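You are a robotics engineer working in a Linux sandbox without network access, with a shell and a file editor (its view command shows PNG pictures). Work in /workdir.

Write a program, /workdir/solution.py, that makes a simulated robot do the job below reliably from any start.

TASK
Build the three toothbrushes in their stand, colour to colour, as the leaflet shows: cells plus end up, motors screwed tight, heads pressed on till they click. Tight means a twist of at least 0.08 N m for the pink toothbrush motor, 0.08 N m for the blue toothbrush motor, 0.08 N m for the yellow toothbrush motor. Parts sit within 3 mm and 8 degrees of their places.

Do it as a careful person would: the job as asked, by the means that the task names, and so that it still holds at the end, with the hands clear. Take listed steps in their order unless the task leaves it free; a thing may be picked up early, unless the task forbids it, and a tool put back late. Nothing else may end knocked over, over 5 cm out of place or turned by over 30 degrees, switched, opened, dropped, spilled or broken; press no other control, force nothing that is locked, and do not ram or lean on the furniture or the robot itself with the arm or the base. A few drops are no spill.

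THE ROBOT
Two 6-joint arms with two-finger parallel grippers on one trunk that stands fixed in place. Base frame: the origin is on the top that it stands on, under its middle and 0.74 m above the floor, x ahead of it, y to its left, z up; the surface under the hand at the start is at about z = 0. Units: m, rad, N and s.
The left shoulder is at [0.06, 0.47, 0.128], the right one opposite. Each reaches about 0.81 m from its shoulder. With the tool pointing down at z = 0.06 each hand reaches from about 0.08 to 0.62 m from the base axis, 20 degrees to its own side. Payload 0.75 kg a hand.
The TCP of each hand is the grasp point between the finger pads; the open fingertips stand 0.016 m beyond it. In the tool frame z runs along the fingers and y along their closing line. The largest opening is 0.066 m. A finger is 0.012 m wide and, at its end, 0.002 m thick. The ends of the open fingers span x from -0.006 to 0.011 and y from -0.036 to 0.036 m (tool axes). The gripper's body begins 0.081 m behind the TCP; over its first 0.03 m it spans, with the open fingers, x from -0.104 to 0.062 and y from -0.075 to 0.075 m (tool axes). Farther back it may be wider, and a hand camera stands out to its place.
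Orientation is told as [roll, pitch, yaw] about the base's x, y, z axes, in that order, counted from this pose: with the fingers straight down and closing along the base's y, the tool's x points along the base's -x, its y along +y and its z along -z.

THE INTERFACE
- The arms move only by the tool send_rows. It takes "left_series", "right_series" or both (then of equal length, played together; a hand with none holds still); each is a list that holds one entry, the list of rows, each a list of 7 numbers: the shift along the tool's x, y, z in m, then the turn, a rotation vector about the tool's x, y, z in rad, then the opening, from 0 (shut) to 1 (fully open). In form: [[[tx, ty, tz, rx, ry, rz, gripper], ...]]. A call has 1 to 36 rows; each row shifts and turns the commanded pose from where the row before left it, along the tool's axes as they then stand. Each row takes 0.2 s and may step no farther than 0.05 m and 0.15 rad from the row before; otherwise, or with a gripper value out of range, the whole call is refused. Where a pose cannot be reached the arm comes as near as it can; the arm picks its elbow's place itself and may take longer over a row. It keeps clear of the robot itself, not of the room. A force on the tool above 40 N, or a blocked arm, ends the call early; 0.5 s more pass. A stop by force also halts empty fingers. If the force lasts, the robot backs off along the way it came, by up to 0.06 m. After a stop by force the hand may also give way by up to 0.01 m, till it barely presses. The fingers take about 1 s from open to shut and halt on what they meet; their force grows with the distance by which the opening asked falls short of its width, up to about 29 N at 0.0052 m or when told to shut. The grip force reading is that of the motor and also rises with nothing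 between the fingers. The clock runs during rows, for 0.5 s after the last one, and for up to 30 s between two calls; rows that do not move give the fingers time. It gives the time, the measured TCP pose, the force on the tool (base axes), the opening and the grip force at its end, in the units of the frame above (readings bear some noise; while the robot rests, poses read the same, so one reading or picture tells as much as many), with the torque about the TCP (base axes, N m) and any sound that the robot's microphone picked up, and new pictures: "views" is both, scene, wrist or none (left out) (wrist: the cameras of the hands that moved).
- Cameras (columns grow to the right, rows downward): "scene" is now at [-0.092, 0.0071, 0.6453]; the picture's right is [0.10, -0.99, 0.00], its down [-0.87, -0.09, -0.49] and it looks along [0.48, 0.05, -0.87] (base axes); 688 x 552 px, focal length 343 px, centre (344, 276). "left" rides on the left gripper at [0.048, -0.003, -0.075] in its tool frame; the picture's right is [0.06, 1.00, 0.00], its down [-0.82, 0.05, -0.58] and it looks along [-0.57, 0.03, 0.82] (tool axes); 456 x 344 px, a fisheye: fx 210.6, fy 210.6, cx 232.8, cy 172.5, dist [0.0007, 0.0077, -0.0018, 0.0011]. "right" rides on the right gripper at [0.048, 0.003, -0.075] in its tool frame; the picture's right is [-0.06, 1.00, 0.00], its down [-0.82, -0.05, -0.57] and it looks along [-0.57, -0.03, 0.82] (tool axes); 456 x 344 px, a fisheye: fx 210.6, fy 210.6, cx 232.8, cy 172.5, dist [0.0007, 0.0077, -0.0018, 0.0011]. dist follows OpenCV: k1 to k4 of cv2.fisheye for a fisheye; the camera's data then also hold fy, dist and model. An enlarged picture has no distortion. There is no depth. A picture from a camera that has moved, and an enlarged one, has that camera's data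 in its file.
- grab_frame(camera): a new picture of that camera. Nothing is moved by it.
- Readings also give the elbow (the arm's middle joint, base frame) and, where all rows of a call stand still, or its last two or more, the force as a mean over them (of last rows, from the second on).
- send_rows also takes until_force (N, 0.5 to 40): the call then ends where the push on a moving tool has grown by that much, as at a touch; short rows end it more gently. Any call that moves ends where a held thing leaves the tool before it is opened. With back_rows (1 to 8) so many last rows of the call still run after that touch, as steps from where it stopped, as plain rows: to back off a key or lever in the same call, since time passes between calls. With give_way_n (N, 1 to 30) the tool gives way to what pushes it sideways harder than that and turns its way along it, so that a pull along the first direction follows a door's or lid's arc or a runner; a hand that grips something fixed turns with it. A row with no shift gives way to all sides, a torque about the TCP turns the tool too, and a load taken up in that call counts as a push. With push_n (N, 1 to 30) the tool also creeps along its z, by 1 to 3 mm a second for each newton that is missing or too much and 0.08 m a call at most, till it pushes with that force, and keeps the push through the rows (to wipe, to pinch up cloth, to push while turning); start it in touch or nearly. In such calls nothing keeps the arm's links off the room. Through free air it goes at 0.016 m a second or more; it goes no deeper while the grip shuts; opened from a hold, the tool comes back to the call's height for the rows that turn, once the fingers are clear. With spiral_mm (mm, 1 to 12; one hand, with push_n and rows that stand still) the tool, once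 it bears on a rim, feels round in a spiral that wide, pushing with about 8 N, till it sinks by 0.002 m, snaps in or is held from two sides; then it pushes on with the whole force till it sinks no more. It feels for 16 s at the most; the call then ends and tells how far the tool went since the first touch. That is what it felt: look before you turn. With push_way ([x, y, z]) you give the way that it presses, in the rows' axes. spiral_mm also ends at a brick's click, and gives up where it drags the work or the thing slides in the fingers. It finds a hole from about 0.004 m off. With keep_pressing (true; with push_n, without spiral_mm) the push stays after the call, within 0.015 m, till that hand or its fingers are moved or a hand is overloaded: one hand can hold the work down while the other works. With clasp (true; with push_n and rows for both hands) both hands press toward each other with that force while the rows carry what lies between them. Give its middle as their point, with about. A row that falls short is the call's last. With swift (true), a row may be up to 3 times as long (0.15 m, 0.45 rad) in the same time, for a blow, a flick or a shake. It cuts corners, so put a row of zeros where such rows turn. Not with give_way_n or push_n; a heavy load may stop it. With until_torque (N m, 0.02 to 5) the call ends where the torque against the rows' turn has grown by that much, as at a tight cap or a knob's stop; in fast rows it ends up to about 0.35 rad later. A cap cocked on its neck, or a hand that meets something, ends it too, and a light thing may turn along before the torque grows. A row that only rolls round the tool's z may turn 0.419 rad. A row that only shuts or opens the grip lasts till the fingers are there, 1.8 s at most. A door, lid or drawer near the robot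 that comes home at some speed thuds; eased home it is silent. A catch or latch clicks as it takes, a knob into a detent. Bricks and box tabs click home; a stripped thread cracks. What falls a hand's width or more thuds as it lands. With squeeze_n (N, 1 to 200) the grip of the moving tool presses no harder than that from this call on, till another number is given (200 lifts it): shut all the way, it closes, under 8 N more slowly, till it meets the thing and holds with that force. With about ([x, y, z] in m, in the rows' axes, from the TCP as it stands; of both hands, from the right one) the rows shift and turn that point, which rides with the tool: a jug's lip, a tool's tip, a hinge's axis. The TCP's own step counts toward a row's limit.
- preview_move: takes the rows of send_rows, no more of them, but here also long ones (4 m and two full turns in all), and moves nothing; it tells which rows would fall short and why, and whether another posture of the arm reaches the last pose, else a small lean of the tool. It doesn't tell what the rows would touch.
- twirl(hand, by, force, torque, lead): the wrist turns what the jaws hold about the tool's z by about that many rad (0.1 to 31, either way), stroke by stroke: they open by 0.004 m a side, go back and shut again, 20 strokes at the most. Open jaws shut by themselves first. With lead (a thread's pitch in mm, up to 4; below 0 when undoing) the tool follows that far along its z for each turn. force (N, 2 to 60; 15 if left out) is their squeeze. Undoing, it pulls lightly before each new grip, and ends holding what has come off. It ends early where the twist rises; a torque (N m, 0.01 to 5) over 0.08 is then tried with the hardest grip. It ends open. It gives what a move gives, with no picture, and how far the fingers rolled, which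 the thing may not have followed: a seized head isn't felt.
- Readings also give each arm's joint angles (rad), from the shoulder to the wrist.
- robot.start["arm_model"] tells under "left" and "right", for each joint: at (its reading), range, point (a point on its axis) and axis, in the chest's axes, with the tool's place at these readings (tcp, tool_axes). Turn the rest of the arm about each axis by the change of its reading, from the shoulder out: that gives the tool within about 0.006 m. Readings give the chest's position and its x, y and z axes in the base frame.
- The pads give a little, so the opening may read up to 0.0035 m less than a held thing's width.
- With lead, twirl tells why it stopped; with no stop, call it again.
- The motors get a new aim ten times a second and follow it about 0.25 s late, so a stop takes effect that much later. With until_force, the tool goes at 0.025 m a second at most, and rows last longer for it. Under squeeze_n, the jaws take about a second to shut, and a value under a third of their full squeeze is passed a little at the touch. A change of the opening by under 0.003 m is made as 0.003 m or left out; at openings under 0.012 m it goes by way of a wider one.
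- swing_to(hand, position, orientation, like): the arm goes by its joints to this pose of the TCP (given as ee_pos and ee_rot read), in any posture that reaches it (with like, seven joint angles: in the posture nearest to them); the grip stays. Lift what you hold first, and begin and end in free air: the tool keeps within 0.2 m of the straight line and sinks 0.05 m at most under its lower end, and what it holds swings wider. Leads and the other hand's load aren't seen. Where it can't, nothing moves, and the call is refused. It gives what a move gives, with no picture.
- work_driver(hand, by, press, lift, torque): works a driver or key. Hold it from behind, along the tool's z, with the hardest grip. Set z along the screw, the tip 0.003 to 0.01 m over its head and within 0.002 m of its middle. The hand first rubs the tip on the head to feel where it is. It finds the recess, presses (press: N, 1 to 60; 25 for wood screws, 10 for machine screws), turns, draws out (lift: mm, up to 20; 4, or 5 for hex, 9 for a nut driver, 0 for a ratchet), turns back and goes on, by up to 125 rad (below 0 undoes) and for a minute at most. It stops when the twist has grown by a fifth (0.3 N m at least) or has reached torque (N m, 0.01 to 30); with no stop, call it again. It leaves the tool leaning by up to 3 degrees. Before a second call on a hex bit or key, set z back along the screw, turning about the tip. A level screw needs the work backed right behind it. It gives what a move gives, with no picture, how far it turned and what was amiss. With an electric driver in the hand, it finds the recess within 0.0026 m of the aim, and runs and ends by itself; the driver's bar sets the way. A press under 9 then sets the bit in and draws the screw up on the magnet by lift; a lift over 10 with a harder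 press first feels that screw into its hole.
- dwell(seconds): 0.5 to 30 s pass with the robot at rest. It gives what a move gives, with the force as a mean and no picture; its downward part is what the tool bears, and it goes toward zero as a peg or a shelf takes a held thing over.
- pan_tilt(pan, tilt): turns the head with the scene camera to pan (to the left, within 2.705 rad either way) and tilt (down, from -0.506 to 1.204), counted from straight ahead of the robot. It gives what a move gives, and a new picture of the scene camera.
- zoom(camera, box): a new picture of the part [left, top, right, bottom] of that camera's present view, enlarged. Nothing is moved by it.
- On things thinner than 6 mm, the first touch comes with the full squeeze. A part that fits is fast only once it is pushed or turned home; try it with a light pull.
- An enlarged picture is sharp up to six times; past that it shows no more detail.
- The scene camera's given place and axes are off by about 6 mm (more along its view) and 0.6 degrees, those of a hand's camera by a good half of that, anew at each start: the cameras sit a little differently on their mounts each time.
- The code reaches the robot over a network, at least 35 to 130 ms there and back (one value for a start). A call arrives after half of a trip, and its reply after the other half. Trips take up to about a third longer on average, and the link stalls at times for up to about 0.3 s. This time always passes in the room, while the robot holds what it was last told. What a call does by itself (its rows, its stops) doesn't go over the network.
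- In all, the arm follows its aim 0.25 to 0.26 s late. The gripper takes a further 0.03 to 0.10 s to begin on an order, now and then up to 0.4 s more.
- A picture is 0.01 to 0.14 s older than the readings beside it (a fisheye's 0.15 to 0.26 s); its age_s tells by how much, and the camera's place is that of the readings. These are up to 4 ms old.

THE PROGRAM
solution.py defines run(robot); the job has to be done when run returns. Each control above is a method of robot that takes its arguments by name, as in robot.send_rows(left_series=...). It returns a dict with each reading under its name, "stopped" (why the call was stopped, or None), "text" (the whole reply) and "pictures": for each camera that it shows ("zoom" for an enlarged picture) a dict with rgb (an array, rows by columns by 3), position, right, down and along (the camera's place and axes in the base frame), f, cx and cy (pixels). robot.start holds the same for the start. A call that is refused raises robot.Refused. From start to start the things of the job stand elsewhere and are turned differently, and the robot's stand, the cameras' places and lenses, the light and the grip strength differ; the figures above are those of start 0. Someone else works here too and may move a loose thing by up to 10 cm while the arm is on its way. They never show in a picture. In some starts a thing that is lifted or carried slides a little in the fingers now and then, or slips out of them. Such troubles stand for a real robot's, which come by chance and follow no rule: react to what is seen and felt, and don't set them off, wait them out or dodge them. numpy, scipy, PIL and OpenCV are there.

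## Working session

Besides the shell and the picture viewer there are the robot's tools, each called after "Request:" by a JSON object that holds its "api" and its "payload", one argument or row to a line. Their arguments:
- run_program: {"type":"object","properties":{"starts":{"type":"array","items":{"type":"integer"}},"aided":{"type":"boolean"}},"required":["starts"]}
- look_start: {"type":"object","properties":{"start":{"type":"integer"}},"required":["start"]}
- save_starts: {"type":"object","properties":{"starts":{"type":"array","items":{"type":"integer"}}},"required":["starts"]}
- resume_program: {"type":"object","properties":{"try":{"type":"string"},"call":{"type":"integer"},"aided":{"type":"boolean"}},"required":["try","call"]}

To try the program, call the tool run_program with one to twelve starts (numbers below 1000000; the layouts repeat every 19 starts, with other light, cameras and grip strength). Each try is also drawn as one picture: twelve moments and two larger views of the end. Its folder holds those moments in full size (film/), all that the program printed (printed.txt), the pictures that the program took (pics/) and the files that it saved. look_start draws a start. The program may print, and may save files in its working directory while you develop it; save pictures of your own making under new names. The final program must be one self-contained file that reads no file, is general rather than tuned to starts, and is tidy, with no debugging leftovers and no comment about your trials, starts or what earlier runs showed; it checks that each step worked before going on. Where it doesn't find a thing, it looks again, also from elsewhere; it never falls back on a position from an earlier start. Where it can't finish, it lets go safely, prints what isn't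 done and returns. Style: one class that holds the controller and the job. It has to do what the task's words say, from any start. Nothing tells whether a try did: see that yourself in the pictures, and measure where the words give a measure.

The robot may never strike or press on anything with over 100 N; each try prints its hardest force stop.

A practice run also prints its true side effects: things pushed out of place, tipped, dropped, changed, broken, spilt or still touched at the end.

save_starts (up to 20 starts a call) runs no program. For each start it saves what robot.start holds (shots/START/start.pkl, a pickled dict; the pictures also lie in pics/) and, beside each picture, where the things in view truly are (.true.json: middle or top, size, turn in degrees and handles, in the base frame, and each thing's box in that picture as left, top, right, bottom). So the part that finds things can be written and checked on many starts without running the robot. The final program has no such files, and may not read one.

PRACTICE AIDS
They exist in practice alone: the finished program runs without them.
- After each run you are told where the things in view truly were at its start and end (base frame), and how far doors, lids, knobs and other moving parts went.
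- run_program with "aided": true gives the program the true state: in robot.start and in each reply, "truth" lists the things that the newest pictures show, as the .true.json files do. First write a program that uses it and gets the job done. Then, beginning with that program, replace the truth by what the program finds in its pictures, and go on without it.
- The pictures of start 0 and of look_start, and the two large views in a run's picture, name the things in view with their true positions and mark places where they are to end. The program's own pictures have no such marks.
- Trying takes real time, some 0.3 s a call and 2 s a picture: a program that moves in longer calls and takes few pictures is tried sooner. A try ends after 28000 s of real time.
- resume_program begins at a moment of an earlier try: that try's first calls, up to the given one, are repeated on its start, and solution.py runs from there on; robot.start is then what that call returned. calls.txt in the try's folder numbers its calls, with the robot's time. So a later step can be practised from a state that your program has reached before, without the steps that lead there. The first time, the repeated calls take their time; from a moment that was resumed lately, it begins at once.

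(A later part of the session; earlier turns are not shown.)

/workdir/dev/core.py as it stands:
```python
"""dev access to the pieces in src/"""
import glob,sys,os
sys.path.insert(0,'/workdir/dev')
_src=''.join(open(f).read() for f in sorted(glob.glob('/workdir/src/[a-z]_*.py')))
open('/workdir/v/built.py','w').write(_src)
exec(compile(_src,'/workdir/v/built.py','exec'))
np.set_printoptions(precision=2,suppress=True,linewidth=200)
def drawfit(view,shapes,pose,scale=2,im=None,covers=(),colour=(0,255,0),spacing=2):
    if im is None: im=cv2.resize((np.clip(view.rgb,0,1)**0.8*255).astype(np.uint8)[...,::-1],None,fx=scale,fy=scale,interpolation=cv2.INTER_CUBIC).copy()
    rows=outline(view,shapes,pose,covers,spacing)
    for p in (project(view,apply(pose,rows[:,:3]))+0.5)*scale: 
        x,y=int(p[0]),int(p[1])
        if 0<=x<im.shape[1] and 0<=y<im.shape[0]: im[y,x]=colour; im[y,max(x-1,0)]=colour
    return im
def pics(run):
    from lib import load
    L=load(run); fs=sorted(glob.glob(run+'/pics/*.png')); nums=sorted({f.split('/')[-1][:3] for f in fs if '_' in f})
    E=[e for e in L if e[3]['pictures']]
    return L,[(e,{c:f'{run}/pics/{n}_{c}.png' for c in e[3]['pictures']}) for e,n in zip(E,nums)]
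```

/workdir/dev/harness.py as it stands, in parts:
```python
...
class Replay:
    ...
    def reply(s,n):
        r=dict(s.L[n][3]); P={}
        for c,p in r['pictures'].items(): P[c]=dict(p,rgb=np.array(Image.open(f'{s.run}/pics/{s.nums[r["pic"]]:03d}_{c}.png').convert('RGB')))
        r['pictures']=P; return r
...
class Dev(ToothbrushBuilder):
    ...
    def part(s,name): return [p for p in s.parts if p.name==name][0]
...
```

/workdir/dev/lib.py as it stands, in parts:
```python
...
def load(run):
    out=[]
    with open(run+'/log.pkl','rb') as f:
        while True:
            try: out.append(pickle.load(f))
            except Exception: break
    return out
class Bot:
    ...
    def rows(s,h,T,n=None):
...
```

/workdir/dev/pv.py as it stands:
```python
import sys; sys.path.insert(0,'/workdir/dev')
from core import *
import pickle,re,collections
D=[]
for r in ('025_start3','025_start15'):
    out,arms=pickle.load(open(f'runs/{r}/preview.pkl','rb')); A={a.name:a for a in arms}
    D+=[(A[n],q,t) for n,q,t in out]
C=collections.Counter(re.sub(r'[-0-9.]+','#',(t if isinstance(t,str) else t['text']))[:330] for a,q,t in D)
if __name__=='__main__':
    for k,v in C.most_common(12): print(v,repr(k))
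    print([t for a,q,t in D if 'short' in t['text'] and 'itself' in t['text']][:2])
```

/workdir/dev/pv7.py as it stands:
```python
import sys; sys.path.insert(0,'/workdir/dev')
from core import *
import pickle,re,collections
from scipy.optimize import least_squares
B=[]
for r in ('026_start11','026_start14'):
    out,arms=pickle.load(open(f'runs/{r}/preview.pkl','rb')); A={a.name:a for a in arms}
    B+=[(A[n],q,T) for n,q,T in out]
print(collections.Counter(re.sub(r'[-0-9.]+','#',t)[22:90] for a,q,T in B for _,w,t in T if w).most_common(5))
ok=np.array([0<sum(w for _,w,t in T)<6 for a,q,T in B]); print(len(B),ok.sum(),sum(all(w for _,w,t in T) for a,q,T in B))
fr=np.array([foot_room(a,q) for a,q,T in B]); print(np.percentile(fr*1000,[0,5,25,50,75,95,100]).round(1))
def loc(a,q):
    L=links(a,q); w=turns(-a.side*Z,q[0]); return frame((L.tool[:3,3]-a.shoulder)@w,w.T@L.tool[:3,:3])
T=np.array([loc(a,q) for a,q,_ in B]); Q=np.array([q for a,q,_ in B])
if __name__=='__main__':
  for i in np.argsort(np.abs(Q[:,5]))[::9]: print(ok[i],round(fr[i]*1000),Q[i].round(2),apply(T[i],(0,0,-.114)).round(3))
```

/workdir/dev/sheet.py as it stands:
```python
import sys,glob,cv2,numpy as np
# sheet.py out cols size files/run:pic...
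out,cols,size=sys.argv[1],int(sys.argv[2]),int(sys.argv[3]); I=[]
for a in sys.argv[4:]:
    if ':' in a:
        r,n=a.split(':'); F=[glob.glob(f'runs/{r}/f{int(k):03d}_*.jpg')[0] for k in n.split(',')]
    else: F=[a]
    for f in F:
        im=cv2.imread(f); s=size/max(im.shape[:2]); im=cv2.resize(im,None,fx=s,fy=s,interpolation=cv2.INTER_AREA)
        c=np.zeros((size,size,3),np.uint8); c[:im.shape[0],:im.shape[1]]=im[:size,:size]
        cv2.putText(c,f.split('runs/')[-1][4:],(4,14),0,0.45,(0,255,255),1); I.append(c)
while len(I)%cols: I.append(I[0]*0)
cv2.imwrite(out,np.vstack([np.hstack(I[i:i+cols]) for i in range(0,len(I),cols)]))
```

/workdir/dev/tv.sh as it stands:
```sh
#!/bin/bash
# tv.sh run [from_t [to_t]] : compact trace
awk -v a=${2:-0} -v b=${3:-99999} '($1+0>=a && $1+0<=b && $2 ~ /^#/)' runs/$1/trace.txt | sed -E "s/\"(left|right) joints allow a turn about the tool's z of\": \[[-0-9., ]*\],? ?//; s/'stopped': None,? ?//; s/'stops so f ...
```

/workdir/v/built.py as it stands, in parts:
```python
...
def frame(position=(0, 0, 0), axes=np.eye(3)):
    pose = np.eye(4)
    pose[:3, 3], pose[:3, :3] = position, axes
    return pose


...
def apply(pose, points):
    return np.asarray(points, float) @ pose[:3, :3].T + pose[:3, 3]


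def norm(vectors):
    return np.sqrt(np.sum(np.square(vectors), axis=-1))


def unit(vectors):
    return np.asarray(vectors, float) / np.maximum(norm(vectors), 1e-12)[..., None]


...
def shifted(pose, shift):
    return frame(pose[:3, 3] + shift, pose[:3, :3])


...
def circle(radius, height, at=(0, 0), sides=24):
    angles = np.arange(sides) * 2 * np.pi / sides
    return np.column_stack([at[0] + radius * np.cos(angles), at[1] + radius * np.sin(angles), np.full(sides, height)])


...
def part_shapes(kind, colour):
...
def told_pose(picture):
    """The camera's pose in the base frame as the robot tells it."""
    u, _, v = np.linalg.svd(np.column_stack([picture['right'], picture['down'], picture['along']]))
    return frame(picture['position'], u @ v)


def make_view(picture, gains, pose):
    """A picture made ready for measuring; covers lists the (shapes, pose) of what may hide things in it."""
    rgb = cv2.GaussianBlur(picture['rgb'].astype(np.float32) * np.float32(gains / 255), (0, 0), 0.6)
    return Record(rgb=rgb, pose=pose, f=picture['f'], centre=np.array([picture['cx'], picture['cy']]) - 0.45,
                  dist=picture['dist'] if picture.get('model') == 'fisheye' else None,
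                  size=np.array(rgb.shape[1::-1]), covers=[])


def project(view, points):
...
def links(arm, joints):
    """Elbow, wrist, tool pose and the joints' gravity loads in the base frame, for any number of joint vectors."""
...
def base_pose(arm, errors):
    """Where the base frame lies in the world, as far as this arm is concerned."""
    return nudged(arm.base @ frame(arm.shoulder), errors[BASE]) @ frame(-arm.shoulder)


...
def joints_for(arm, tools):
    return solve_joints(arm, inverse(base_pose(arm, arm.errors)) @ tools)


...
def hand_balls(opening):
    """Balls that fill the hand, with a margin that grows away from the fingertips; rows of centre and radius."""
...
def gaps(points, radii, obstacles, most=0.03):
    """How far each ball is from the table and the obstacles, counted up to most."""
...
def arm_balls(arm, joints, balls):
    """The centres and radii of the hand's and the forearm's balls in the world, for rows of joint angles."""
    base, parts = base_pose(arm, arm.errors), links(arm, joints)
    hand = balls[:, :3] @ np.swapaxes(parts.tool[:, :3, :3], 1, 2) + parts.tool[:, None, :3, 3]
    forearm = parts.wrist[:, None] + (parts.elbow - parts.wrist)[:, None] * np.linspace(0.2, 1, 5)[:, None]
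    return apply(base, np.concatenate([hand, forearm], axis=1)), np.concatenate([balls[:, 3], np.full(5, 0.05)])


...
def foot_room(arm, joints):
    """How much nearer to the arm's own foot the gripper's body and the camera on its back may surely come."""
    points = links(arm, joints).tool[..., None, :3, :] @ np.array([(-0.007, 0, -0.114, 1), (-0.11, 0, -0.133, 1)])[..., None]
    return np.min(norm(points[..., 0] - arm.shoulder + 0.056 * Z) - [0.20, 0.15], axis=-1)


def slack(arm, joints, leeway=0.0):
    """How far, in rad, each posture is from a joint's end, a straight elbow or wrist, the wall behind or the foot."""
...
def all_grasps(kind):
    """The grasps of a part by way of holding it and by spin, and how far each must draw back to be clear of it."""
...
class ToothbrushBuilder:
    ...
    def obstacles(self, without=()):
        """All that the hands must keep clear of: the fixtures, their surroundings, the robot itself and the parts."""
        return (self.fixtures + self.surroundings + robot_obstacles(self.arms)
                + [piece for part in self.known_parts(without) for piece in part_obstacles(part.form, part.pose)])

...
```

```bash
cd /workdir; cp -r src v/src_bak_0840; cat > dev/ck.py <<'E'
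import sys; sys.path.insert(0,'/workdir/dev')
from harness import *
def at(run,t,log=None):
    """builder from the checkpoint nearest to time t, with a replay robot"""
    run='/workdir/runs/'+run
    f=min(glob.glob(run+'/ck/*.pkl'),key=lambda f:abs(float(f.split('_')[-1][:-4])-t)); n=int(f.split('/')[-1].split('_')[0])
    st=pickle.load(open(f,'rb'))
    for p in st['parts']: p.form=FORMS[p.kind]; p.shapes=part_shapes(p.kind,p.colour)
    return Dev(Replay(run,n),log or open('/dev/null','w'),state=st)
def explain(b,arm,part,pose=None,top=14,obst=None):
    pose=part.pose if pose is None else pose
    g=all_grasps(part.kind); obst=b.obstacles([part]) if obst is None else obst; rows=[]
    for w in range(len(g.widths)):
        for s in range(24):
            T=pose@g.poses[w,s]
            if T[2,2]>0.1 or abs(T[2,1])>0.9: continue
            ways=np.array([T@frame(-g.backoffs[w]*k*Z) for k in (0,.25,.6,1)]+[shifted(T,.03*Z)]); J=joints_for(arm,ways)
            gap=gaps(*arm_balls(arm,J,hand_balls(g.widths[w]+.005)),obst,0.01)
            lim=np.minimum(J-arm.limits[:,0],arm.limits[:,1]-J).min(0)
            rows.append((min(foot_room(arm,J).min()*1000+10,gap[:,:18].min()*3000,gap[:,18:].min()*1000+2,lim.min()*100-10),w//len(LEANS),np.degrees(LEANS[w%len(LEANS)]),s*15,np.degrees(np.arccos(-T[2,2])),T[2,1],foot_room(arm,J).min()*1000,gap[:,:18].min()*1000,gap[:,18:].min()*1000,lim.argmin(),lim.min(),slack(arm,J,1).min()))
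    for r in sorted(rows,reverse=True)[:top]: print('sc %.1f grip %d lean %4.0f spin %3d tilt %3.0f cl %.2f foot %.0f tips %.1f clear %.1f lim q%d %.2f slack %.2f'%r)
E
cat > dev/u2.py <<'E'
from ck import *
b=at('027_start1',222)
for p in b.parts:
    if p.kind=='cell' and p.pocket is None:
        print(p.pose[:3,3]*1000,p.pose[:3,2]); 
        p.pose[2,3]=0.007; 
        explain(b,b.arms[0],p)
print(b.arms[0].limits, base_pose(b.arms[0],b.arms[0].errors)@[*b.arms[0].shoulder,1])
E
export OMP_NUM_THREADS=1; python3 dev/u2.py
```

```text
[-17.14   284.8525   7.5918] [-0.024   0.9995 -0.0223]
sc 1.8 grip 2 lean -130 spin   0 tilt  39 cl 0.00 foot -7 tips 0.6 clear 3.9 lim q5 0.13 slack 0.03
sc -3.2 grip 2 lean  110 spin 195 tilt  24 cl -0.26 foot -5 tips -1.1 clear 5.6 lim q2 0.55 slack 0.29
sc -3.5 grip 1 lean -130 spin  15 tilt  41 cl 0.26 foot -6 tips -1.2 clear 3.2 lim q5 0.46 slack 0.36
sc -5.5 grip 2 lean  130 spin 180 tilt  39 cl -0.00 foot 5 tips 0.6 clear -7.5 lim q2 0.62 slack 0.45
sc -5.8 grip 2 lean -130 spin  15 tilt  41 cl 0.26 foot 6 tips -1.9 clear -0.3 lim q5 0.44 slack 0.34
sc -5.9 grip 2 lean  130 spin 195 tilt  41 cl -0.26 foot 16 tips -2.0 clear -5.4 lim q2 0.68 slack 0.49
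sc -6.1 grip 2 lean -110 spin  15 tilt  24 cl 0.26 foot -16 tips -1.0 clear 7.4 lim q2 0.54 slack 0.27
sc -6.1 grip 1 lean   90 spin 210 tilt  30 cl -0.50 foot -16 tips -1.2 clear 5.8 lim q2 0.52 slack 0.29
sc -6.3 grip 2 lean   90 spin 210 tilt  30 cl -0.50 foot -9 tips -2.1 clear 4.9 lim q2 0.54 slack 0.30
sc -6.4 grip 1 lean  110 spin 195 tilt  24 cl -0.26 foot -16 tips -0.1 clear 7.7 lim q2 0.51 slack 0.26
sc -6.8 grip 1 lean -110 spin  30 tilt  35 cl 0.50 foot -7 tips -2.3 clear 3.8 lim q2 0.61 slack 0.36
sc -6.9 grip 1 lean  110 spin 210 tilt  35 cl -0.50 foot 1 tips -2.3 clear 3.2 lim q2 0.62 slack 0.37
sc -7.0 grip 2 lean  130 spin 165 tilt  41 cl 0.26 foot -5 tips -2.0 clear -9.0 lim q2 0.57 slack 0.45
sc -7.7 grip 0 lean  110 spin 195 tilt  24 cl -0.26 foot -18 tips -1.9 clear 5.9 lim q2 0.50 slack 0.26
[-98.3111  37.5513   2.5368] [-0.9987 -0.0374 -0.0348]
sc 6.2 grip 1 lean -110 spin   0 tilt  18 cl 0.00 foot 168 tips 2.1 clear 10.0 lim q1 0.96 slack 0.66
sc 3.7 grip 2 lean -110 spin   0 tilt  18 cl 0.00 foot 168 tips 1.2 clear 10.0 lim q1 0.96 slack 0.67
sc 2.3 grip 2 lean   90 spin 180 tilt   2 cl -0.00 foot 169 tips 2.3 clear 0.3 lim q1 0.98 slack 0.65
sc 1.8 grip 1 lean   90 spin 195 tilt  15 cl -0.26 foot 136 tips 0.6 clear 10.0 lim q2 0.89 slack 0.31
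sc 1.8 grip 1 lean  -90 spin  15 tilt  15 cl 0.26 foot 139 tips 0.6 clear 10.0 lim q2 0.90 slack 0.31
sc 0.5 grip 0 lean -110 spin   0 tilt  18 cl 0.00 foot 168 tips 0.2 clear 10.0 lim q1 0.96 slack 0.67
sc -0.8 grip 2 lean   90 spin 195 tilt  15 cl -0.26 foot 135 tips -0.3 clear 9.2 lim q2 0.89 slack 0.30
sc -0.8 grip 2 lean  -90 spin  15 tilt  15 cl 0.26 foot 136 tips -0.3 clear 9.2 lim q2 0.89 slack 0.30
sc -1.4 grip 2 lean  -90 spin   0 tilt   2 cl 0.00 foot 170 tips 2.3 clear -3.4 lim q1 0.97 slack 0.65
sc -1.6 grip 1 lean -110 spin  15 tilt  23 cl 0.26 foot 134 tips -0.5 clear 8.0 lim q2 0.89 slack 0.37
sc -2.0 grip 1 lean   72 spin 195 tilt  25 cl -0.26 foot 143 tips -0.7 clear 7.7 lim q5 0.65 slack 0.52
sc -2.1 grip 1 lean  -72 spin  15 tilt  25 cl 0.26 foot 149 tips -0.7 clear 6.9 lim q2 0.96 slack 0.53
sc -3.4 grip 1 lean -110 spin 345 tilt  23 cl -0.26 foot 199 tips -0.5 clear -5.4 lim q1 0.81 slack 0.71
sc -3.9 grip 2 lean -110 spin 345 tilt  23 cl -0.26 foot 199 tips -1.3 clear 0.7 lim q1 0.81 slack 0.71
[[-3.0543  3.0543]
 [-1.8151  1.2217]
 [ 0.0349  3.1067]
 [-3.0543  3.0543]
 [-1.8326  2.1991]
 [-3.0543  3.0543]] [-0.1127  0.4008  0.1267  1.    ]
```

View /workdir/runs/027_start1/film.png

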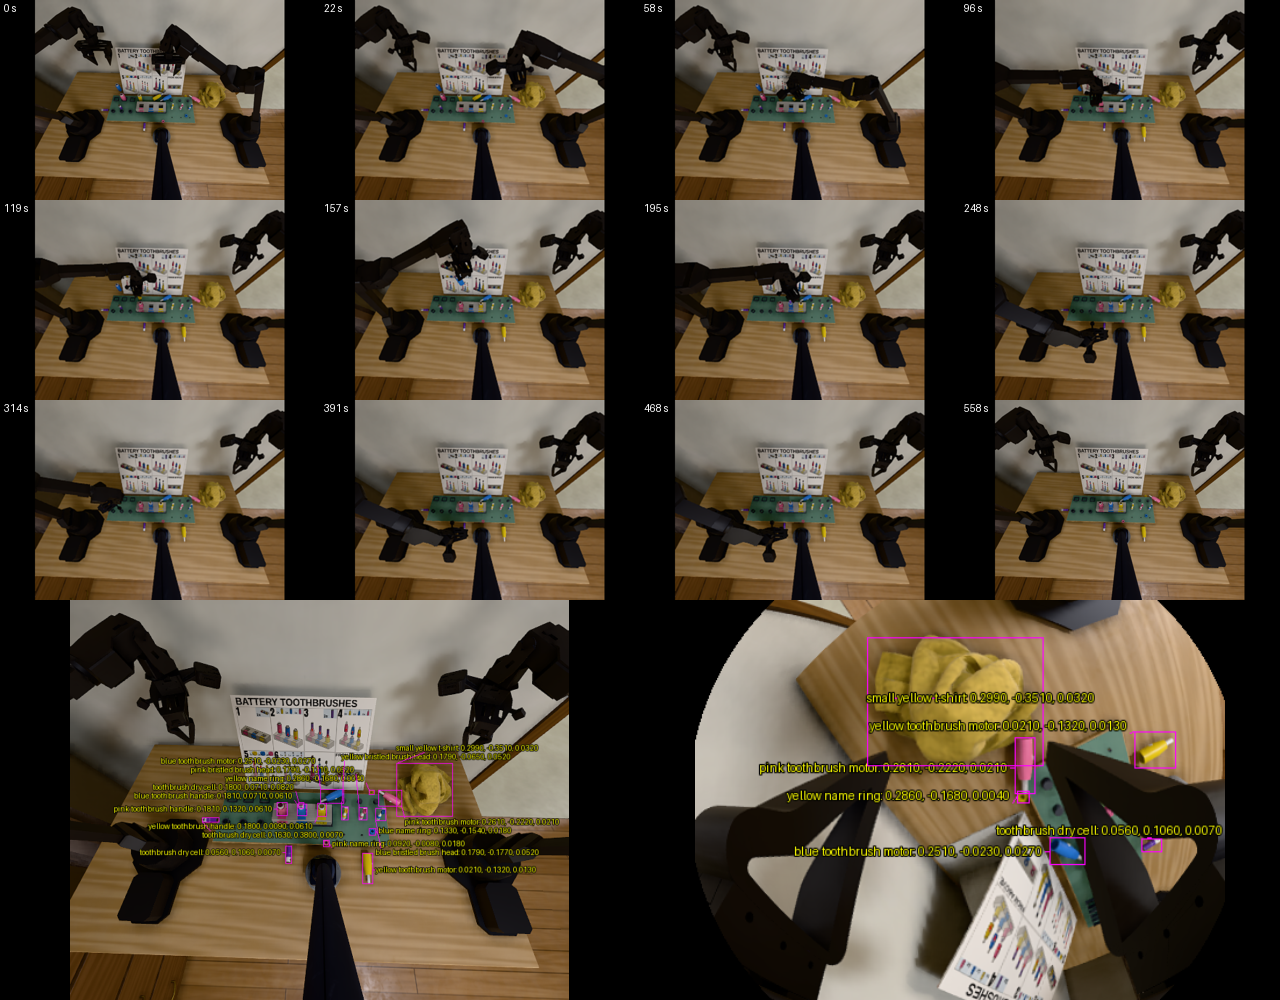

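```bash
cd /workdir; ls dev; grep -ln "preview_move" dev/*.py; for r in runs/02[1-6]_start*; do echo -n "$r:$(grep -c preview $r/calls.txt) "; done
```

```text
__pycache__
cam.py
ck.py
core.py
dump.py
exp.py
exp1.py
exp2.py
exp3.py
exp4.py
exp5.py
exp6.py
exp7.py
exp9.py
full.py
harness.py
j1.py
j2.py
j3.py
kin.py
lib.py
m1.py
mock.py
o1.py
old
p1.py
p2.py
p3.py
p4.py
p5.py
pv.py
pv2.py
pv3.py
pv4.py
pv5.py
pv6.py
pv7.py
pv8.py
pv9.py
q1.py
q2.py
q3.py
q4.py
q5.py
q6.py
q7.py
r1.py
rep.py
s1.py
s2.py
s3.py
s4.py
s5.py
s6.py
s7.py
s8.py
s9.py
sheet.py
t1.py
t2.py
t3.py
t4.py
t5.py
t6.py
t7.py
t8.py
tr.py
truth.py
tv.sh
u1.py
u2.py
v1.py
v2.py
vis.py
w1.py
w2.py
dev/exp9.py
dev/mock.py
runs/021_start0:0 runs/022_start0:0 runs/023_start0:0 runs/023_start13:0 runs/023_start15:0 runs/023_start2:0 runs/023_start3:0 runs/023_start4:0 runs/023_start5:0 runs/023_start9:0 runs/024_start0:0 runs/024_start3:0 runs/024_start9:0 runs/025_start15:260 runs/025_start3:260 runs/026_start11:1020 runs/026_start14:1020 
```

```bash
cd /workdir; cat dev/exp9.py; ls -t dev/pv*.py | head -3; cat dev/pv9.py; cat dev/pv8.py | head -40
```

```text
import sys; sys.path.insert(0,'/workdir/dev')
from harness import *
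import re
def run(robot):
    b=Dev(robot); out=[]
    for arm in b.arms: b.align_aim(arm)
    for arm in b.arms: b.follow(arm,[swing(true_joints(arm),rest_joints(arm))],still=2)
    rng=np.random.default_rng(int(abs(robot.start['left_ee_pos'][0])*1e4)+1)
    def bad(arm,q):
        tools=links(arm,np.linspace(arm.aim,q,5)).tool
        rows=[[*offset(inverse(a)@c,np.eye(4)).tolist(),1.0] for a,c in zip(tools,tools[1:])]
        t=robot.preview_move(**{arm.name+'_series':[rows]})['text']
        return 'short' in t,t
    n=0
    while len(out)<170:
        arm=b.arms[len(out)%2]; h=-arm.side*rng.uniform(0.3,1.9); z=rng.uniform(0.012,0.05)
        lean=rng.uniform(0,1)**1.5*1.3; az=rng.uniform(0,6.3)
        R=rotation(lean*np.array([np.cos(az),np.sin(az),0]))@rotation(rng.uniform(0,6.3)*Z)@TOOL_DOWN
        def Q(r): return solve_joints(arm,frame(arm.shoulder*[1,1,0]+[r*np.cos(h),r*np.sin(h),z],R))
        rs=np.arange(0.08,0.4,0.002); J=np.array([Q(r) for r in rs]); fr=foot_room(arm,J)
        if fr.min()>-0.03 or fr[-1]<0.03: continue
        i=np.flatnonzero(fr<-0.03)[-1]; j=np.flatnonzero(fr<0.03)[-1]
        K=J[i:j+1]
        if np.any(K<arm.limits[:,0]+0.08) or np.any(K>arm.limits[:,1]-0.08) or K[:,4].min()<0.25 or np.ptp(K,axis=0).max()>1.2: continue
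        lo,hi=rs[i],rs[j]; T=[]
        for _ in range(6):
            m=(lo+hi)/2; w,t=bad(arm,Q(m)); T.append((Q(m),w,t))
            if w: lo=m
            else: hi=m
        out.append((arm.name,Q((lo+hi)/2),T))
    pickle.dump((out,b.arms),open('preview.pkl','wb'))
dev/pv9.py
dev/pv8.py
dev/pv7.py
from pv7 import *
from pv import D
yD=np.array(['short' in t['text'] for a,q,t in D])
allbad=np.array([all(w for _,w,t in TT) for a,q,TT in B])
def W(L):
    # base frame, mirrored so both arms look alike
    out=[]
    for a,q,_ in L:
        t=shifted(links(a,q).tool,-a.shoulder); M=np.diag([1,-a.side,1,1.]); out.append(M@t@M)
    return np.array(out)
TW,TD=W(B),W(D); q0=np.array([q[0] for a,q,_ in B])
def gap(p,K,J,T):
    c=p[:4*K].reshape(K,4); pts=np.vstack([c[:,:3],c[:,:3]*[1,-1,1]]); r=np.tile(c[:,3],2)
    P=np.einsum('nij,kj->nki',T[:,:3,:3],pts)+T[:,None,:3,3]
    hx,hy,top=p[4*K:4*K+3]
    d=np.sqrt(np.maximum(np.abs(P[...,0]-p[-1])-hx,0)**2+np.maximum(np.abs(P[...,1]-p[-2])-hy,0)**2+np.maximum(P[...,2]-top,0)**2)-r
    return d.min(1)
def res(p,K):
    g=gap(p,K,0,TW); g=np.where(ok,g,np.where(allbad,np.maximum(g,0),np.minimum(g,0)))
    h=gap(p,K,0,TD); h=np.where(yD,np.maximum(h,0),np.minimum(h,0))
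    return np.concatenate([g,h])*1000
rng=np.random.default_rng(0)
base=[[0,.06,-.096,.07],[-.09,.01,-.1,.06],[0,0,-.15,.08],[.05,0,-.08,.06],[0,0.03,-.03,.05]]
for K in (2,3,4,5):
    best=None
    for it in range(8):
        p=np.concatenate([np.ravel(base[:K])+rng.normal(0,.012,4*K)*(it>0),[.05,.05,rng.normal(0,.03),0,0]])
        r=least_squares(res,p,args=(K,),loss='soft_l1',x_scale=0.01,max_nfev=60)
        if best is None or r.cost<best.cost: best=r
    e=res(best.x,K); print(K,round(best.cost),np.round(best.x,3).tolist(),np.percentile(e[:len(T)],[0,2,10,50,90,98,100]).round(1),np.sort(e[len(T):])[[0,1,-3,-2,-1]].round(1))
e=e[:len(T)]
for j in range(6):
    o=np.argsort(Q[:,j]); print(j,[(round(float(Q[c,j].mean()),2),round(float(e[c].mean()),1)) for c in np.array_split(o,9)])
from pv7 import *
from pv import D
from scipy.optimize import minimize
yD=np.array(['short' in t['text'] for a,q,t in D]); TD=np.array([loc(a,q) for a,q,t in D])
allbad=np.array([all(w for _,w,t in TT) for a,q,TT in B])
def gap(p,K,T):
    c=p[:4*K].reshape(K,4); pts=np.vstack([c[:,:3],c[:,:3]*[1,-1,1]]); r=np.tile(c[:,3],2)
    P=np.einsum('nij,kj->nki',T[:,:3,:3],pts)+T[:,None,:3,3]
    d=np.sqrt((P[...,0]-p[-2])**2+P[...,1]**2+np.maximum(P[...,2]-p[-1],0)**2)-r
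    return d.min(1)
def res(p,K):
    g=gap(p,K,T); g=np.where(ok,g,np.where(allbad,np.maximum(g,0),np.minimum(g,0)))
    h=gap(p,K,TD); h=np.where(yD,np.maximum(h,0),np.minimum(h,0))
    return np.concatenate([g,h])*1000
rng=np.random.default_rng(0)
base=[[0,.06,-.096,.12],[-.09,.01,-.1,.11],[0,0,-.15,.13],[.05,0,-.08,.11],[0,0.03,-.03,.1]]
for K in (2,3,4,5):
    best=None
    for it in range(8):
        p=np.concatenate([np.ravel(base[:K])+rng.normal(0,.012,4*K)*(it>0),[0,rng.normal(0,.03)]])
        r=least_squares(res,p,args=(K,),loss='soft_l1',x_scale=0.01,max_nfev=60)
        if best is None or r.cost<best.cost: best=r
    e=res(best.x,K); print(K,round(best.cost),np.round(best.x,3).tolist(),np.percentile(e[:len(T)],[0,2,10,50,90,98,100]).round(1),np.sort(e[len(T):])[[0,1,-3,-2,-1]].round(1))
    arm=[a for a,q,t in D if a.name=='right'][0]
    print('   ',gap(best.x,K,np.array([loc(arm,np.array(q)) for q in ([0.82,-0.44,2.79,0.23,0.64,2.22],[0.85,-0.42,2.77,0.22,0.64,-0.88],[0.76,-0.4,2.76,0.28,0.69,1.85],[0.61,-0.49,2.88,0.63,0.59,-1.46],[1.82,-0.45,2.74,-1.1,0.84,-1.64])]))*1000)
```

```bash
cd /workdir; export OMP_NUM_THREADS=1; cat dev/pv7.py | head -20; cat > dev/u3.py <<'E'
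import sys; sys.path.insert(0,'/workdir/dev')
from harness import *
B=[]
for f in glob.glob('/workdir/runs/026_*/preview.pkl'):
    out,arms=pickle.load(open(f,'rb')); A={a.name:a for a in arms}
    B+=[(A[n],q,T) for n,q,T in out]
ok=np.array([any(w for _,w,t in T) and not all(w for _,w,t in T) for a,q,T in B])
fr=np.array([foot_room(a,q) for a,q,T in B])
def mockg(a,q):
    T=links(a,q).tool; sh=a.shoulder-0.075*Z
    return min(norm(apply(T,p)-sh)-r for p,r in (((0,.039,-.057),.148),((0,-.039,-.057),.148),((-.13,.038,-.134),.093),((-.13,-.038,-.134),.093),((-.005,0,-.117),.173)))
g=np.array([mockg(a,q) for a,q,T in B]); P=[0,2,10,25,50,75,90,98,100]
print(len(B),ok.sum(),np.percentile(fr[ok],P)*1000,np.percentile(g[ok],P)*1000)
print('never bad',np.percentile(g[[not any(w for _,w,t in T) for a,q,T in B]],P)*1000)
import collections
print(collections.Counter(t.split('(row')[1].split(':')[1].split(';')[0] for a,q,T in B for _,w,t in T if w))
E
python3 dev/u3.py
```

```text
import sys; sys.path.insert(0,'/workdir/dev')
from core import *
import pickle,re,collections
from scipy.optimize import least_squares
B=[]
for r in ('026_start11','026_start14'):
    out,arms=pickle.load(open(f'runs/{r}/preview.pkl','rb')); A={a.name:a for a in arms}
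    B+=[(A[n],q,T) for n,q,T in out]
print(collections.Counter(re.sub(r'[-0-9.]+','#',t)[22:90] for a,q,T in B for _,w,t in T if w).most_common(5))
ok=np.array([0<sum(w for _,w,t in T)<6 for a,q,T in B]); print(len(B),ok.sum(),sum(all(w for _,w,t in T) for a,q,T in B))
fr=np.array([foot_room(a,q) for a,q,T in B]); print(np.percentile(fr*1000,[0,5,25,50,75,95,100]).round(1))
def loc(a,q):
    L=links(a,q); w=turns(-a.side*Z,q[0]); return frame((L.tool[:3,3]-a.shoulder)@w,w.T@L.tool[:3,:3])
T=np.array([loc(a,q) for a,q,_ in B]); Q=np.array([q for a,q,_ in B])
if __name__=='__main__':
  for i in np.argsort(np.abs(Q[:,5]))[::9]: print(ok[i],round(fr[i]*1000),Q[i].round(2),apply(T[i],(0,0,-.114)).round(3))
340 313 [-47.9635 -44.6782 -38.6212 -29.9757 -19.4485 -10.1777  -3.0986   5.5179   7.315 ] [-20.2035 -16.0344 -11.851   -8.2072  -2.9263   1.2782   6.5342  14.7263  31.4196]
never bad [-17.6365 -17.0164 -14.219   -5.5239   0.3424   6.3741   9.833   15.5225  16.8524]
Counter({" the arm would meet the robot's body": 967})
```

```bash
cd /workdir; X="travelled|near|CHECK|eye|scene" W=210 N=14 dev/tv.sh 027_start6 39 55; X="travelled|near|CHECK|eye|scene" W=210 N=14 dev/tv.sh 027_start6 1014 1027; grep -h "FOUND" runs/027_start6/trace.txt | grep ring | head -8;  grep -h "FOUND" runs/027_start17/trace.txt | grep ring | head; python3 - <<'E'
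import sys; sys.path.insert(0,'dev')
from lib import load
for r,n in (('027_start6','pink name ring'),('027_start17','yellow name ring')):
    L=load('runs/'+r); c=0
    for e in L:
        for t in e[3].get('truth') or []:
            if t['name']==n and c<6: print(e[0],e[1],list(e[3]['pictures']),e[3].get('pic'),t); c+=1
E
```

```text
 39.0 #35 MOVE part=pink ring arm=left cost=7.79 lean=110 w=18 pocket=None goal=[-204. 160. 9.]
 53.5 #39 look arm=left hits=64.8 share=0.618 d=[ 0.1 -1.6 0.6 -1. 0.1 -0.1]
 53.5 #39 refit part=pink ring hits=86.5 share=0.94 d=[ 0.6 1. -3.5 1.4 6. 60.1] mid=[-108.3 16.3 6.8] spin=170 tilt=89.5 true=[-109. 16. 8.]y-98.0t90 pic=1
 53.5 #39 rerated costs=[5.1 inf] change=[ 0.9 1.1 -3.5 1.4 6. 60.1]
 54.8 #40 MOVE part=blue handle arm=left cost=0.0313 lean=0 w=26 pocket=1 goal=[ 0. 0. 26.]
1014.9 #528 MOVE part=pink ring arm=right cost=8.91 lean=72 w=18 pocket=None goal=[-122.2 -77.2 9. ]
1026.1 #531 look arm=right hits=37.9 share=0.73 d=[ 1.2 0.3 -0.5 -4.1 1.5 3.3]
1026.1 #531 refit part=pink ring hits=49.1 share=0.353 d=[ 0.6 0.1 -1.7 -4.5 -27.7 63.1] mid=[-108. 15.8 7.8] spin=-4.77 tilt=89.6 true=[-109. 16. 8.]y-98.0t90 pic=62
1026.1 #531 TROUBLE why=the pink ring is not where it was
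  28.0 #34 FOUND name=blue ring hits=85.6 share=0.84 least=0.5
  28.0 #34 FOUND name=yellow ring hits=54.5 share=0.736 least=0.5
  28.0 #34 FOUND name=pink ring hits=39.3 share=0.562 least=0.5
1010.3 #527 FOUND name=pink ring hits=27.8 share=0.524 least=0.5
1058.2 #563 FOUND name=pink ring hits=23.9 share=0.478 least=0.42
1107.1 #599 FOUND name=pink ring hits=27.6 share=0.492 least=0.42
1155.3 #635 FOUND name=pink ring hits=22.3 share=0.428 least=0.42
  30.1 #34 FOUND name=blue ring hits=91.4 share=0.879 least=0.5
  30.1 #34 FOUND name=pink ring hits=70.3 share=0.889 least=0.5
  30.1 #34 FOUND name=yellow ring hits=17.4 share=0.435 least=0.42
1095.0 #553 FOUND name=yellow ring hits=25.9 share=0.438 least=0.42
1126.3 #584 FOUND name=yellow ring hits=24.2 share=0.425 least=0.42
1157.3 #615 FOUND name=yellow ring hits=25.8 share=0.452 least=0.42
1187.6 #646 FOUND name=yellow ring hits=27.4 share=0.376 least=0.32
0 start ['scene', 'right', 'left'] 0 {'name': 'pink name ring', 'centre': [0.072, -0.014, 0.008], 'size': [0.018, 0.018, 0.008], 'yaw': -98.0, 'tilt': 90, 'foot_top_z': [-0.003, 0.02]}
1 swing_to [] None {'name': 'pink name ring', 'centre': [0.072, -0.014, 0.008], 'size': [0.018, 0.018, 0.008], 'yaw': -98.0, 'tilt': 90, 'foot_top_z': [-0.003, 0.02]}
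2 grab_frame ['left'] 1 {'name': 'pink name ring', 'centre': [0.072, -0.014, 0.008], 'size': [0.018, 0.018, 0.008], 'yaw': -98.0, 'tilt': 90, 'foot_top_z': [-0.003, 0.02]}
3 zoom ['zoom'] 2 {'name': 'pink name ring', 'centre': [0.072, -0.014, 0.008], 'size': [0.018, 0.018, 0.008], 'yaw': -98.0, 'tilt': 90, 'foot_top_z': [-0.003, 0.02]}
4 swing_to [] None {'name': 'pink name ring', 'centre': [0.072, -0.014, 0.008], 'size': [0.018, 0.018, 0.008], 'yaw': -98.0, 'tilt': 90, 'foot_top_z': [-0.003, 0.02]}
5 grab_frame ['right'] 3 {'name': 'pink name ring', 'centre': [0.072, -0.014, 0.008], 'size': [0.018, 0.018, 0.008], 'yaw': -98.0, 'tilt': 90, 'foot_top_z': [-0.003, 0.02]}
0 start ['scene', 'right', 'left'] 0 {'name': 'yellow name ring', 'centre': [0.29, -0.296, 0.008], 'size': [0.018, 0.018, 0.008], 'yaw': -83.0, 'tilt': 90, 'foot_top_z': [-0.003, 0.02]}
1 swing_to [] None {'name': 'yellow name ring', 'centre': [0.29, -0.296, 0.008], 'size': [0.018, 0.018, 0.008], 'yaw': -83.0, 'tilt': 90, 'foot_top_z': [-0.003, 0.02]}
2 grab_frame ['left'] 1 {'name': 'yellow name ring', 'centre': [0.29, -0.296, 0.008], 'size': [0.018, 0.018, 0.008], 'yaw': -83.0, 'tilt': 90, 'foot_top_z': [-0.003, 0.02]}
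3 zoom ['zoom'] 2 {'name': 'yellow name ring', 'centre': [0.29, -0.296, 0.008], 'size': [0.018, 0.018, 0.008], 'yaw': -83.0, 'tilt': 90, 'foot_top_z': [-0.003, 0.02]}
4 swing_to [] None {'name': 'yellow name ring', 'centre': [0.29, -0.296, 0.008], 'size': [0.018, 0.018, 0.008], 'yaw': -83.0, 'tilt': 90, 'foot_top_z': [-0.003, 0.02]}
5 grab_frame ['right'] 3 {'name': 'yellow name ring', 'centre': [0.29, -0.296, 0.008], 'size': [0.018, 0.018, 0.008], 'yaw': -83.0, 'tilt': 90, 'foot_top_z': [-0.003, 0.02]}
```

```bash
cd /workdir; cat > dev/crop.py <<'E'
import sys; sys.path.insert(0,'/workdir/dev')
from harness import *
# crop.py run name call0 call1 : crops of the thing from all zoom pictures in that range
run,name,a,c='/workdir/runs/'+sys.argv[1],sys.argv[2],int(sys.argv[3]),int(sys.argv[4]); R=Replay(run); I=[]
for n in range(a,c+1):
    if R.L[n][1]!='zoom': continue
    r=R.reply(n); p=r['pictures']['zoom']; v=make_view(p,np.ones(3),told_pose(p))
    for t in r.get('truth',[]):
        if t['name']==name:
            x,y=project(v,np.array(t['centre'])); h=int(v.f*0.04/norm(v.pose[:3,3]-t['centre']))
            if -h/2<x<v.size[0]+h/2 and -h/2<y<v.size[1]+h/2:
                im=cv2.getRectSubPix(p['rgb'][...,::-1].copy(),(2*h,2*h),(float(x),float(y))); im=cv2.resize(im,(300,300)); cv2.putText(im,str(n),(4,14),0,.5,(0,255,255)); I.append(im)
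while len(I)%5: I.append(I[0]*0)
cv2.imwrite(sys.argv[5] if len(sys.argv)>5 else '/workdir/v/b.png',np.vstack([np.hstack(I[i:i+5]) for i in range(0,len(I),5)]))
E
python3 dev/crop.py 027_start17 "yellow name ring" 1 34 v/b.png; python3 dev/sheet.py v/a.png 2 400 027_start6:1,62; python3 - <<'E'
import cv2,numpy as np
a,b=cv2.imread('v/a.png'),cv2.imread('v/b.png'); a=np.pad(a,((0,0),(0,b.shape[1]-a.shape[1]),(0,0))); cv2.imwrite('v/a.png',np.vstack([a,b]))
E
cat > dev/u2.py <<'E'
from ck import *
b=at('027_start6',39); p=b.part('pink ring'); print(p.pose)
for a in b.arms: explain(b,a,p,top=6)
for t in (41,1100):
  b=at('027_start17',t); p=b.part('yellow ring'); print(p.pose)
  explain(b,b.arms[1],p,top=6)
print([(o.centre*1000,o.half*1000) for o in b.surroundings])
E
export OMP_NUM_THREADS=1; python3 dev/u2.py
```

```text
[[-0.0031 -0.1984 -0.9801 -0.1049]
 [ 0.0006 -0.9801  0.1984  0.0147]
 [-1.     -0.      0.0032  0.0102]
 [ 0.      0.      0.      1.    ]]
sc 0.5 grip 1 lean  110 spin 165 tilt  25 cl 0.26 foot 329 tips 4.3 clear -1.5 lim q1 0.34 slack 0.24
sc -1.3 grip 0 lean  110 spin 165 tilt  25 cl 0.26 foot 329 tips 2.7 clear -3.3 lim q1 0.34 slack 0.24
sc -2.4 grip 2 lean   90 spin 210 tilt  30 cl -0.50 foot 215 tips -0.7 clear -4.4 lim q1 0.89 slack 0.14
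sc -3.0 grip 2 lean  110 spin 165 tilt  25 cl 0.26 foot 330 tips 1.0 clear -5.0 lim q1 0.33 slack 0.23
sc -3.2 grip 2 lean -110 spin  30 tilt  36 cl 0.50 foot 227 tips -0.1 clear -5.2 lim q5 0.35 slack 0.25
sc -3.8 grip 1 lean   90 spin 225 tilt  45 cl -0.71 foot 176 tips -0.3 clear -5.8 lim q2 0.88 slack -0.02
sc 4.6 grip 2 lean -110 spin 330 tilt  36 cl -0.50 foot 177 tips 1.5 clear 2.6 lim q5 0.61 slack 0.15
sc 2.4 grip 0 lean -110 spin 330 tilt  36 cl -0.50 foot 177 tips 0.8 clear 0.6 lim q5 0.60 slack 0.15
sc 0.5 grip 1 lean  110 spin 165 tilt  25 cl 0.26 foot 218 tips 4.3 clear -1.5 lim q1 0.86 slack 0.46
sc 0.2 grip 1 lean -110 spin 330 tilt  36 cl -0.50 foot 177 tips 0.1 clear -1.8 lim q5 0.59 slack 0.15
sc -0.4 grip 1 lean  110 spin 150 tilt  36 cl 0.50 foot 178 tips 1.5 clear -2.4 lim q1 0.94 slack 0.16
sc -0.8 grip 2 lean  -90 spin 315 tilt  45 cl -0.71 foot 148 tips -0.3 clear -1.6 lim q2 0.77 slack -0.04
[[-0.0012  0.7931 -0.6091  0.0271]
 [-0.002  -0.6091 -0.7931 -0.3699]
 [-1.      0.0003  0.0023  0.0085]
 [ 0.      0.      0.      1.    ]]
sc -4.2 grip 1 lean   72 spin 150 tilt  34 cl 0.50 foot -13 tips -1.4 clear -3.8 lim q2 0.47 slack 0.28
sc -5.3 grip 0 lean   72 spin 150 tilt  34 cl 0.50 foot -11 tips -1.8 clear -5.9 lim q2 0.47 slack 0.28
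sc -6.9 grip 2 lean  -90 spin 330 tilt  30 cl -0.50 foot 1 tips -2.2 clear -8.9 lim q2 0.59 slack 0.29
sc -6.9 grip 1 lean   90 spin 180 tilt   0 cl -0.00 foot -15 tips -1.1 clear -8.9 lim q2 0.42 slack 0.17
sc -7.7 grip 2 lean  -90 spin 345 tilt  15 cl -0.26 foot -16 tips -1.9 clear -9.7 lim q2 0.49 slack 0.27
sc -9.8 grip 0 lean   90 spin 180 tilt   0 cl -0.00 foot -13 tips -3.3 clear -11.2 lim q2 0.42 slack 0.17
[[-0.006  -0.9816 -0.1911  0.1072]
 [ 0.03   -0.1912  0.9811 -0.2706]
 [-0.9995  0.0001  0.0306  0.0082]
 [ 0.      0.      0.      1.    ]]
sc -1.8 grip 1 lean  110 spin 210 tilt  37 cl -0.50 foot 132 tips -0.6 clear 4.6 lim q4 0.78 slack 0.43
sc -2.9 grip 2 lean -130 spin  30 tilt  50 cl 0.50 foot 122 tips -1.0 clear 2.5 lim q4 0.79 slack 0.35
sc -3.6 grip 0 lean  110 spin 210 tilt  37 cl -0.50 foot 131 tips -1.2 clear 3.8 lim q4 0.78 slack 0.43
sc -5.4 grip 2 lean   90 spin 210 tilt  30 cl -0.50 foot 149 tips -1.0 clear -7.4 lim q4 0.70 slack 0.53
sc -5.8 grip 2 lean   90 spin 195 tilt  15 cl -0.26 foot 122 tips -1.9 clear -0.9 lim q4 0.97 slack 0.46
sc -5.8 grip 1 lean  -90 spin  15 tilt  15 cl 0.26 foot 130 tips -1.9 clear -7.5 lim q4 0.97 slack 0.47
[(array([217.9196,  -0.0532, 114.3543]), array([149., 210.,  40.])), (array([ 135. , -460. ,   27.5]), array([47. , 47. , 27.5])), (array([  70.    , -365.    ,   20.9845]), array([33.969 , 33.969 , 20.9845]))]
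```

View /workdir/v/a.png

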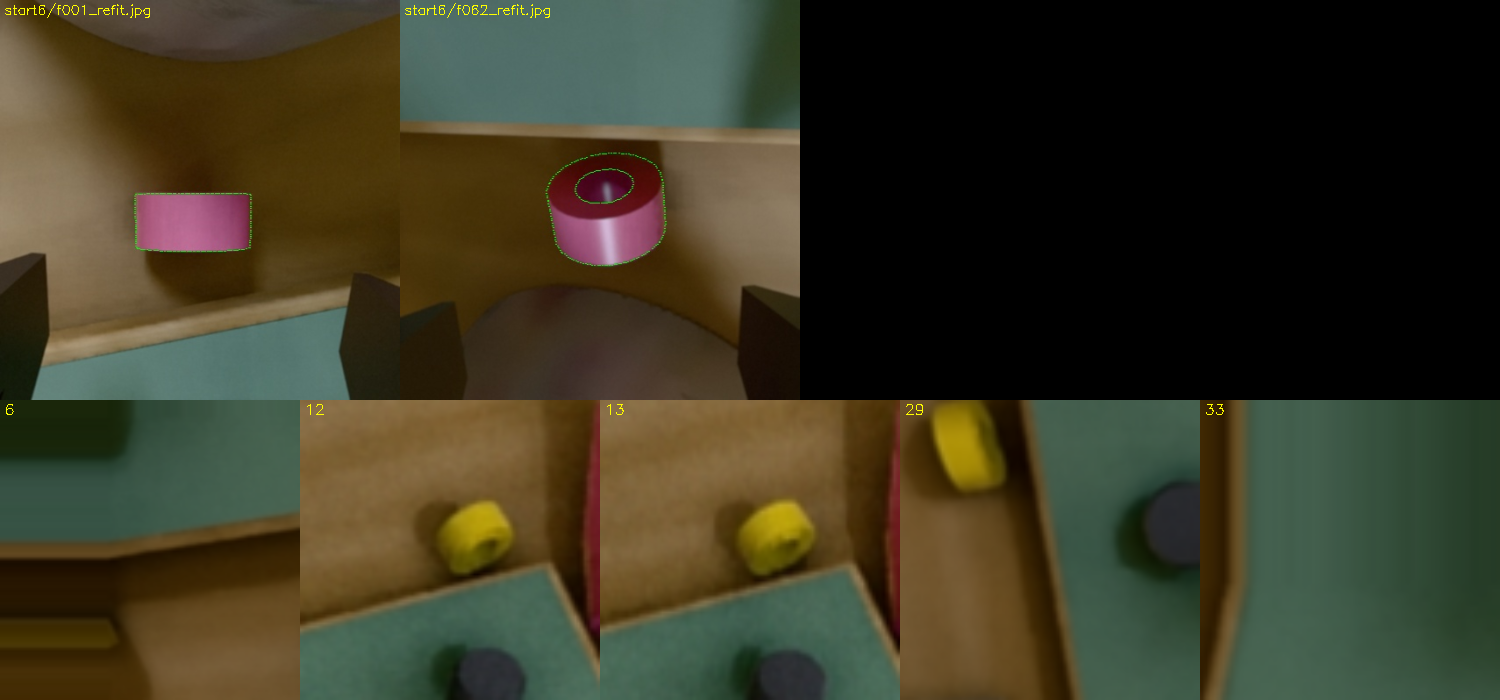

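```bash
cd /workdir; cat > dev/u4.py <<'E'
from ck import *
run='/workdir/runs/027_start6'; R=Replay(run); I=[]
for n in sorted(R.L):
    if R.L[n][1]!='grab_frame': continue
    c=R.L[n][2]['camera']
    if c=='scene': continue
    p=R.L[n][3]['pictures'][c]; pose=told_pose(p); d=unit(np.array([0,0,0.1])-pose[:3,3])
    if d@pose[:3,2]>0.8 and norm(pose[:3,3]-[0,0,.1])<0.45 and len(I)<6:
        p=R.reply(n)['pictures'][c]; v=make_view(p,np.ones(3),pose); im=cv2.resize(p['rgb'][...,::-1],None,fx=1.3,fy=1.3).copy()
        for z in (0,.03,.1,.15,.2):
            for q in project(v,circle(.045 if z<.05 else .03,z,sides=40))*1.3: cv2.circle(im,(int(q[0]),int(q[1])),0,(0,255,0))
        cv2.putText(im,str(n)+' '+str(pose[:3,3].round(2)),(4,14),0,.5,(0,255,255)); I.append(im)
while len(I)%3: I.append(I[0]*0)
cv2.imwrite('/workdir/v/a.png',np.vstack([np.hstack(I[i:i+3]) for i in range(0,len(I),3)]))
E
python3 dev/u4.py
```

```text
(no output)
```

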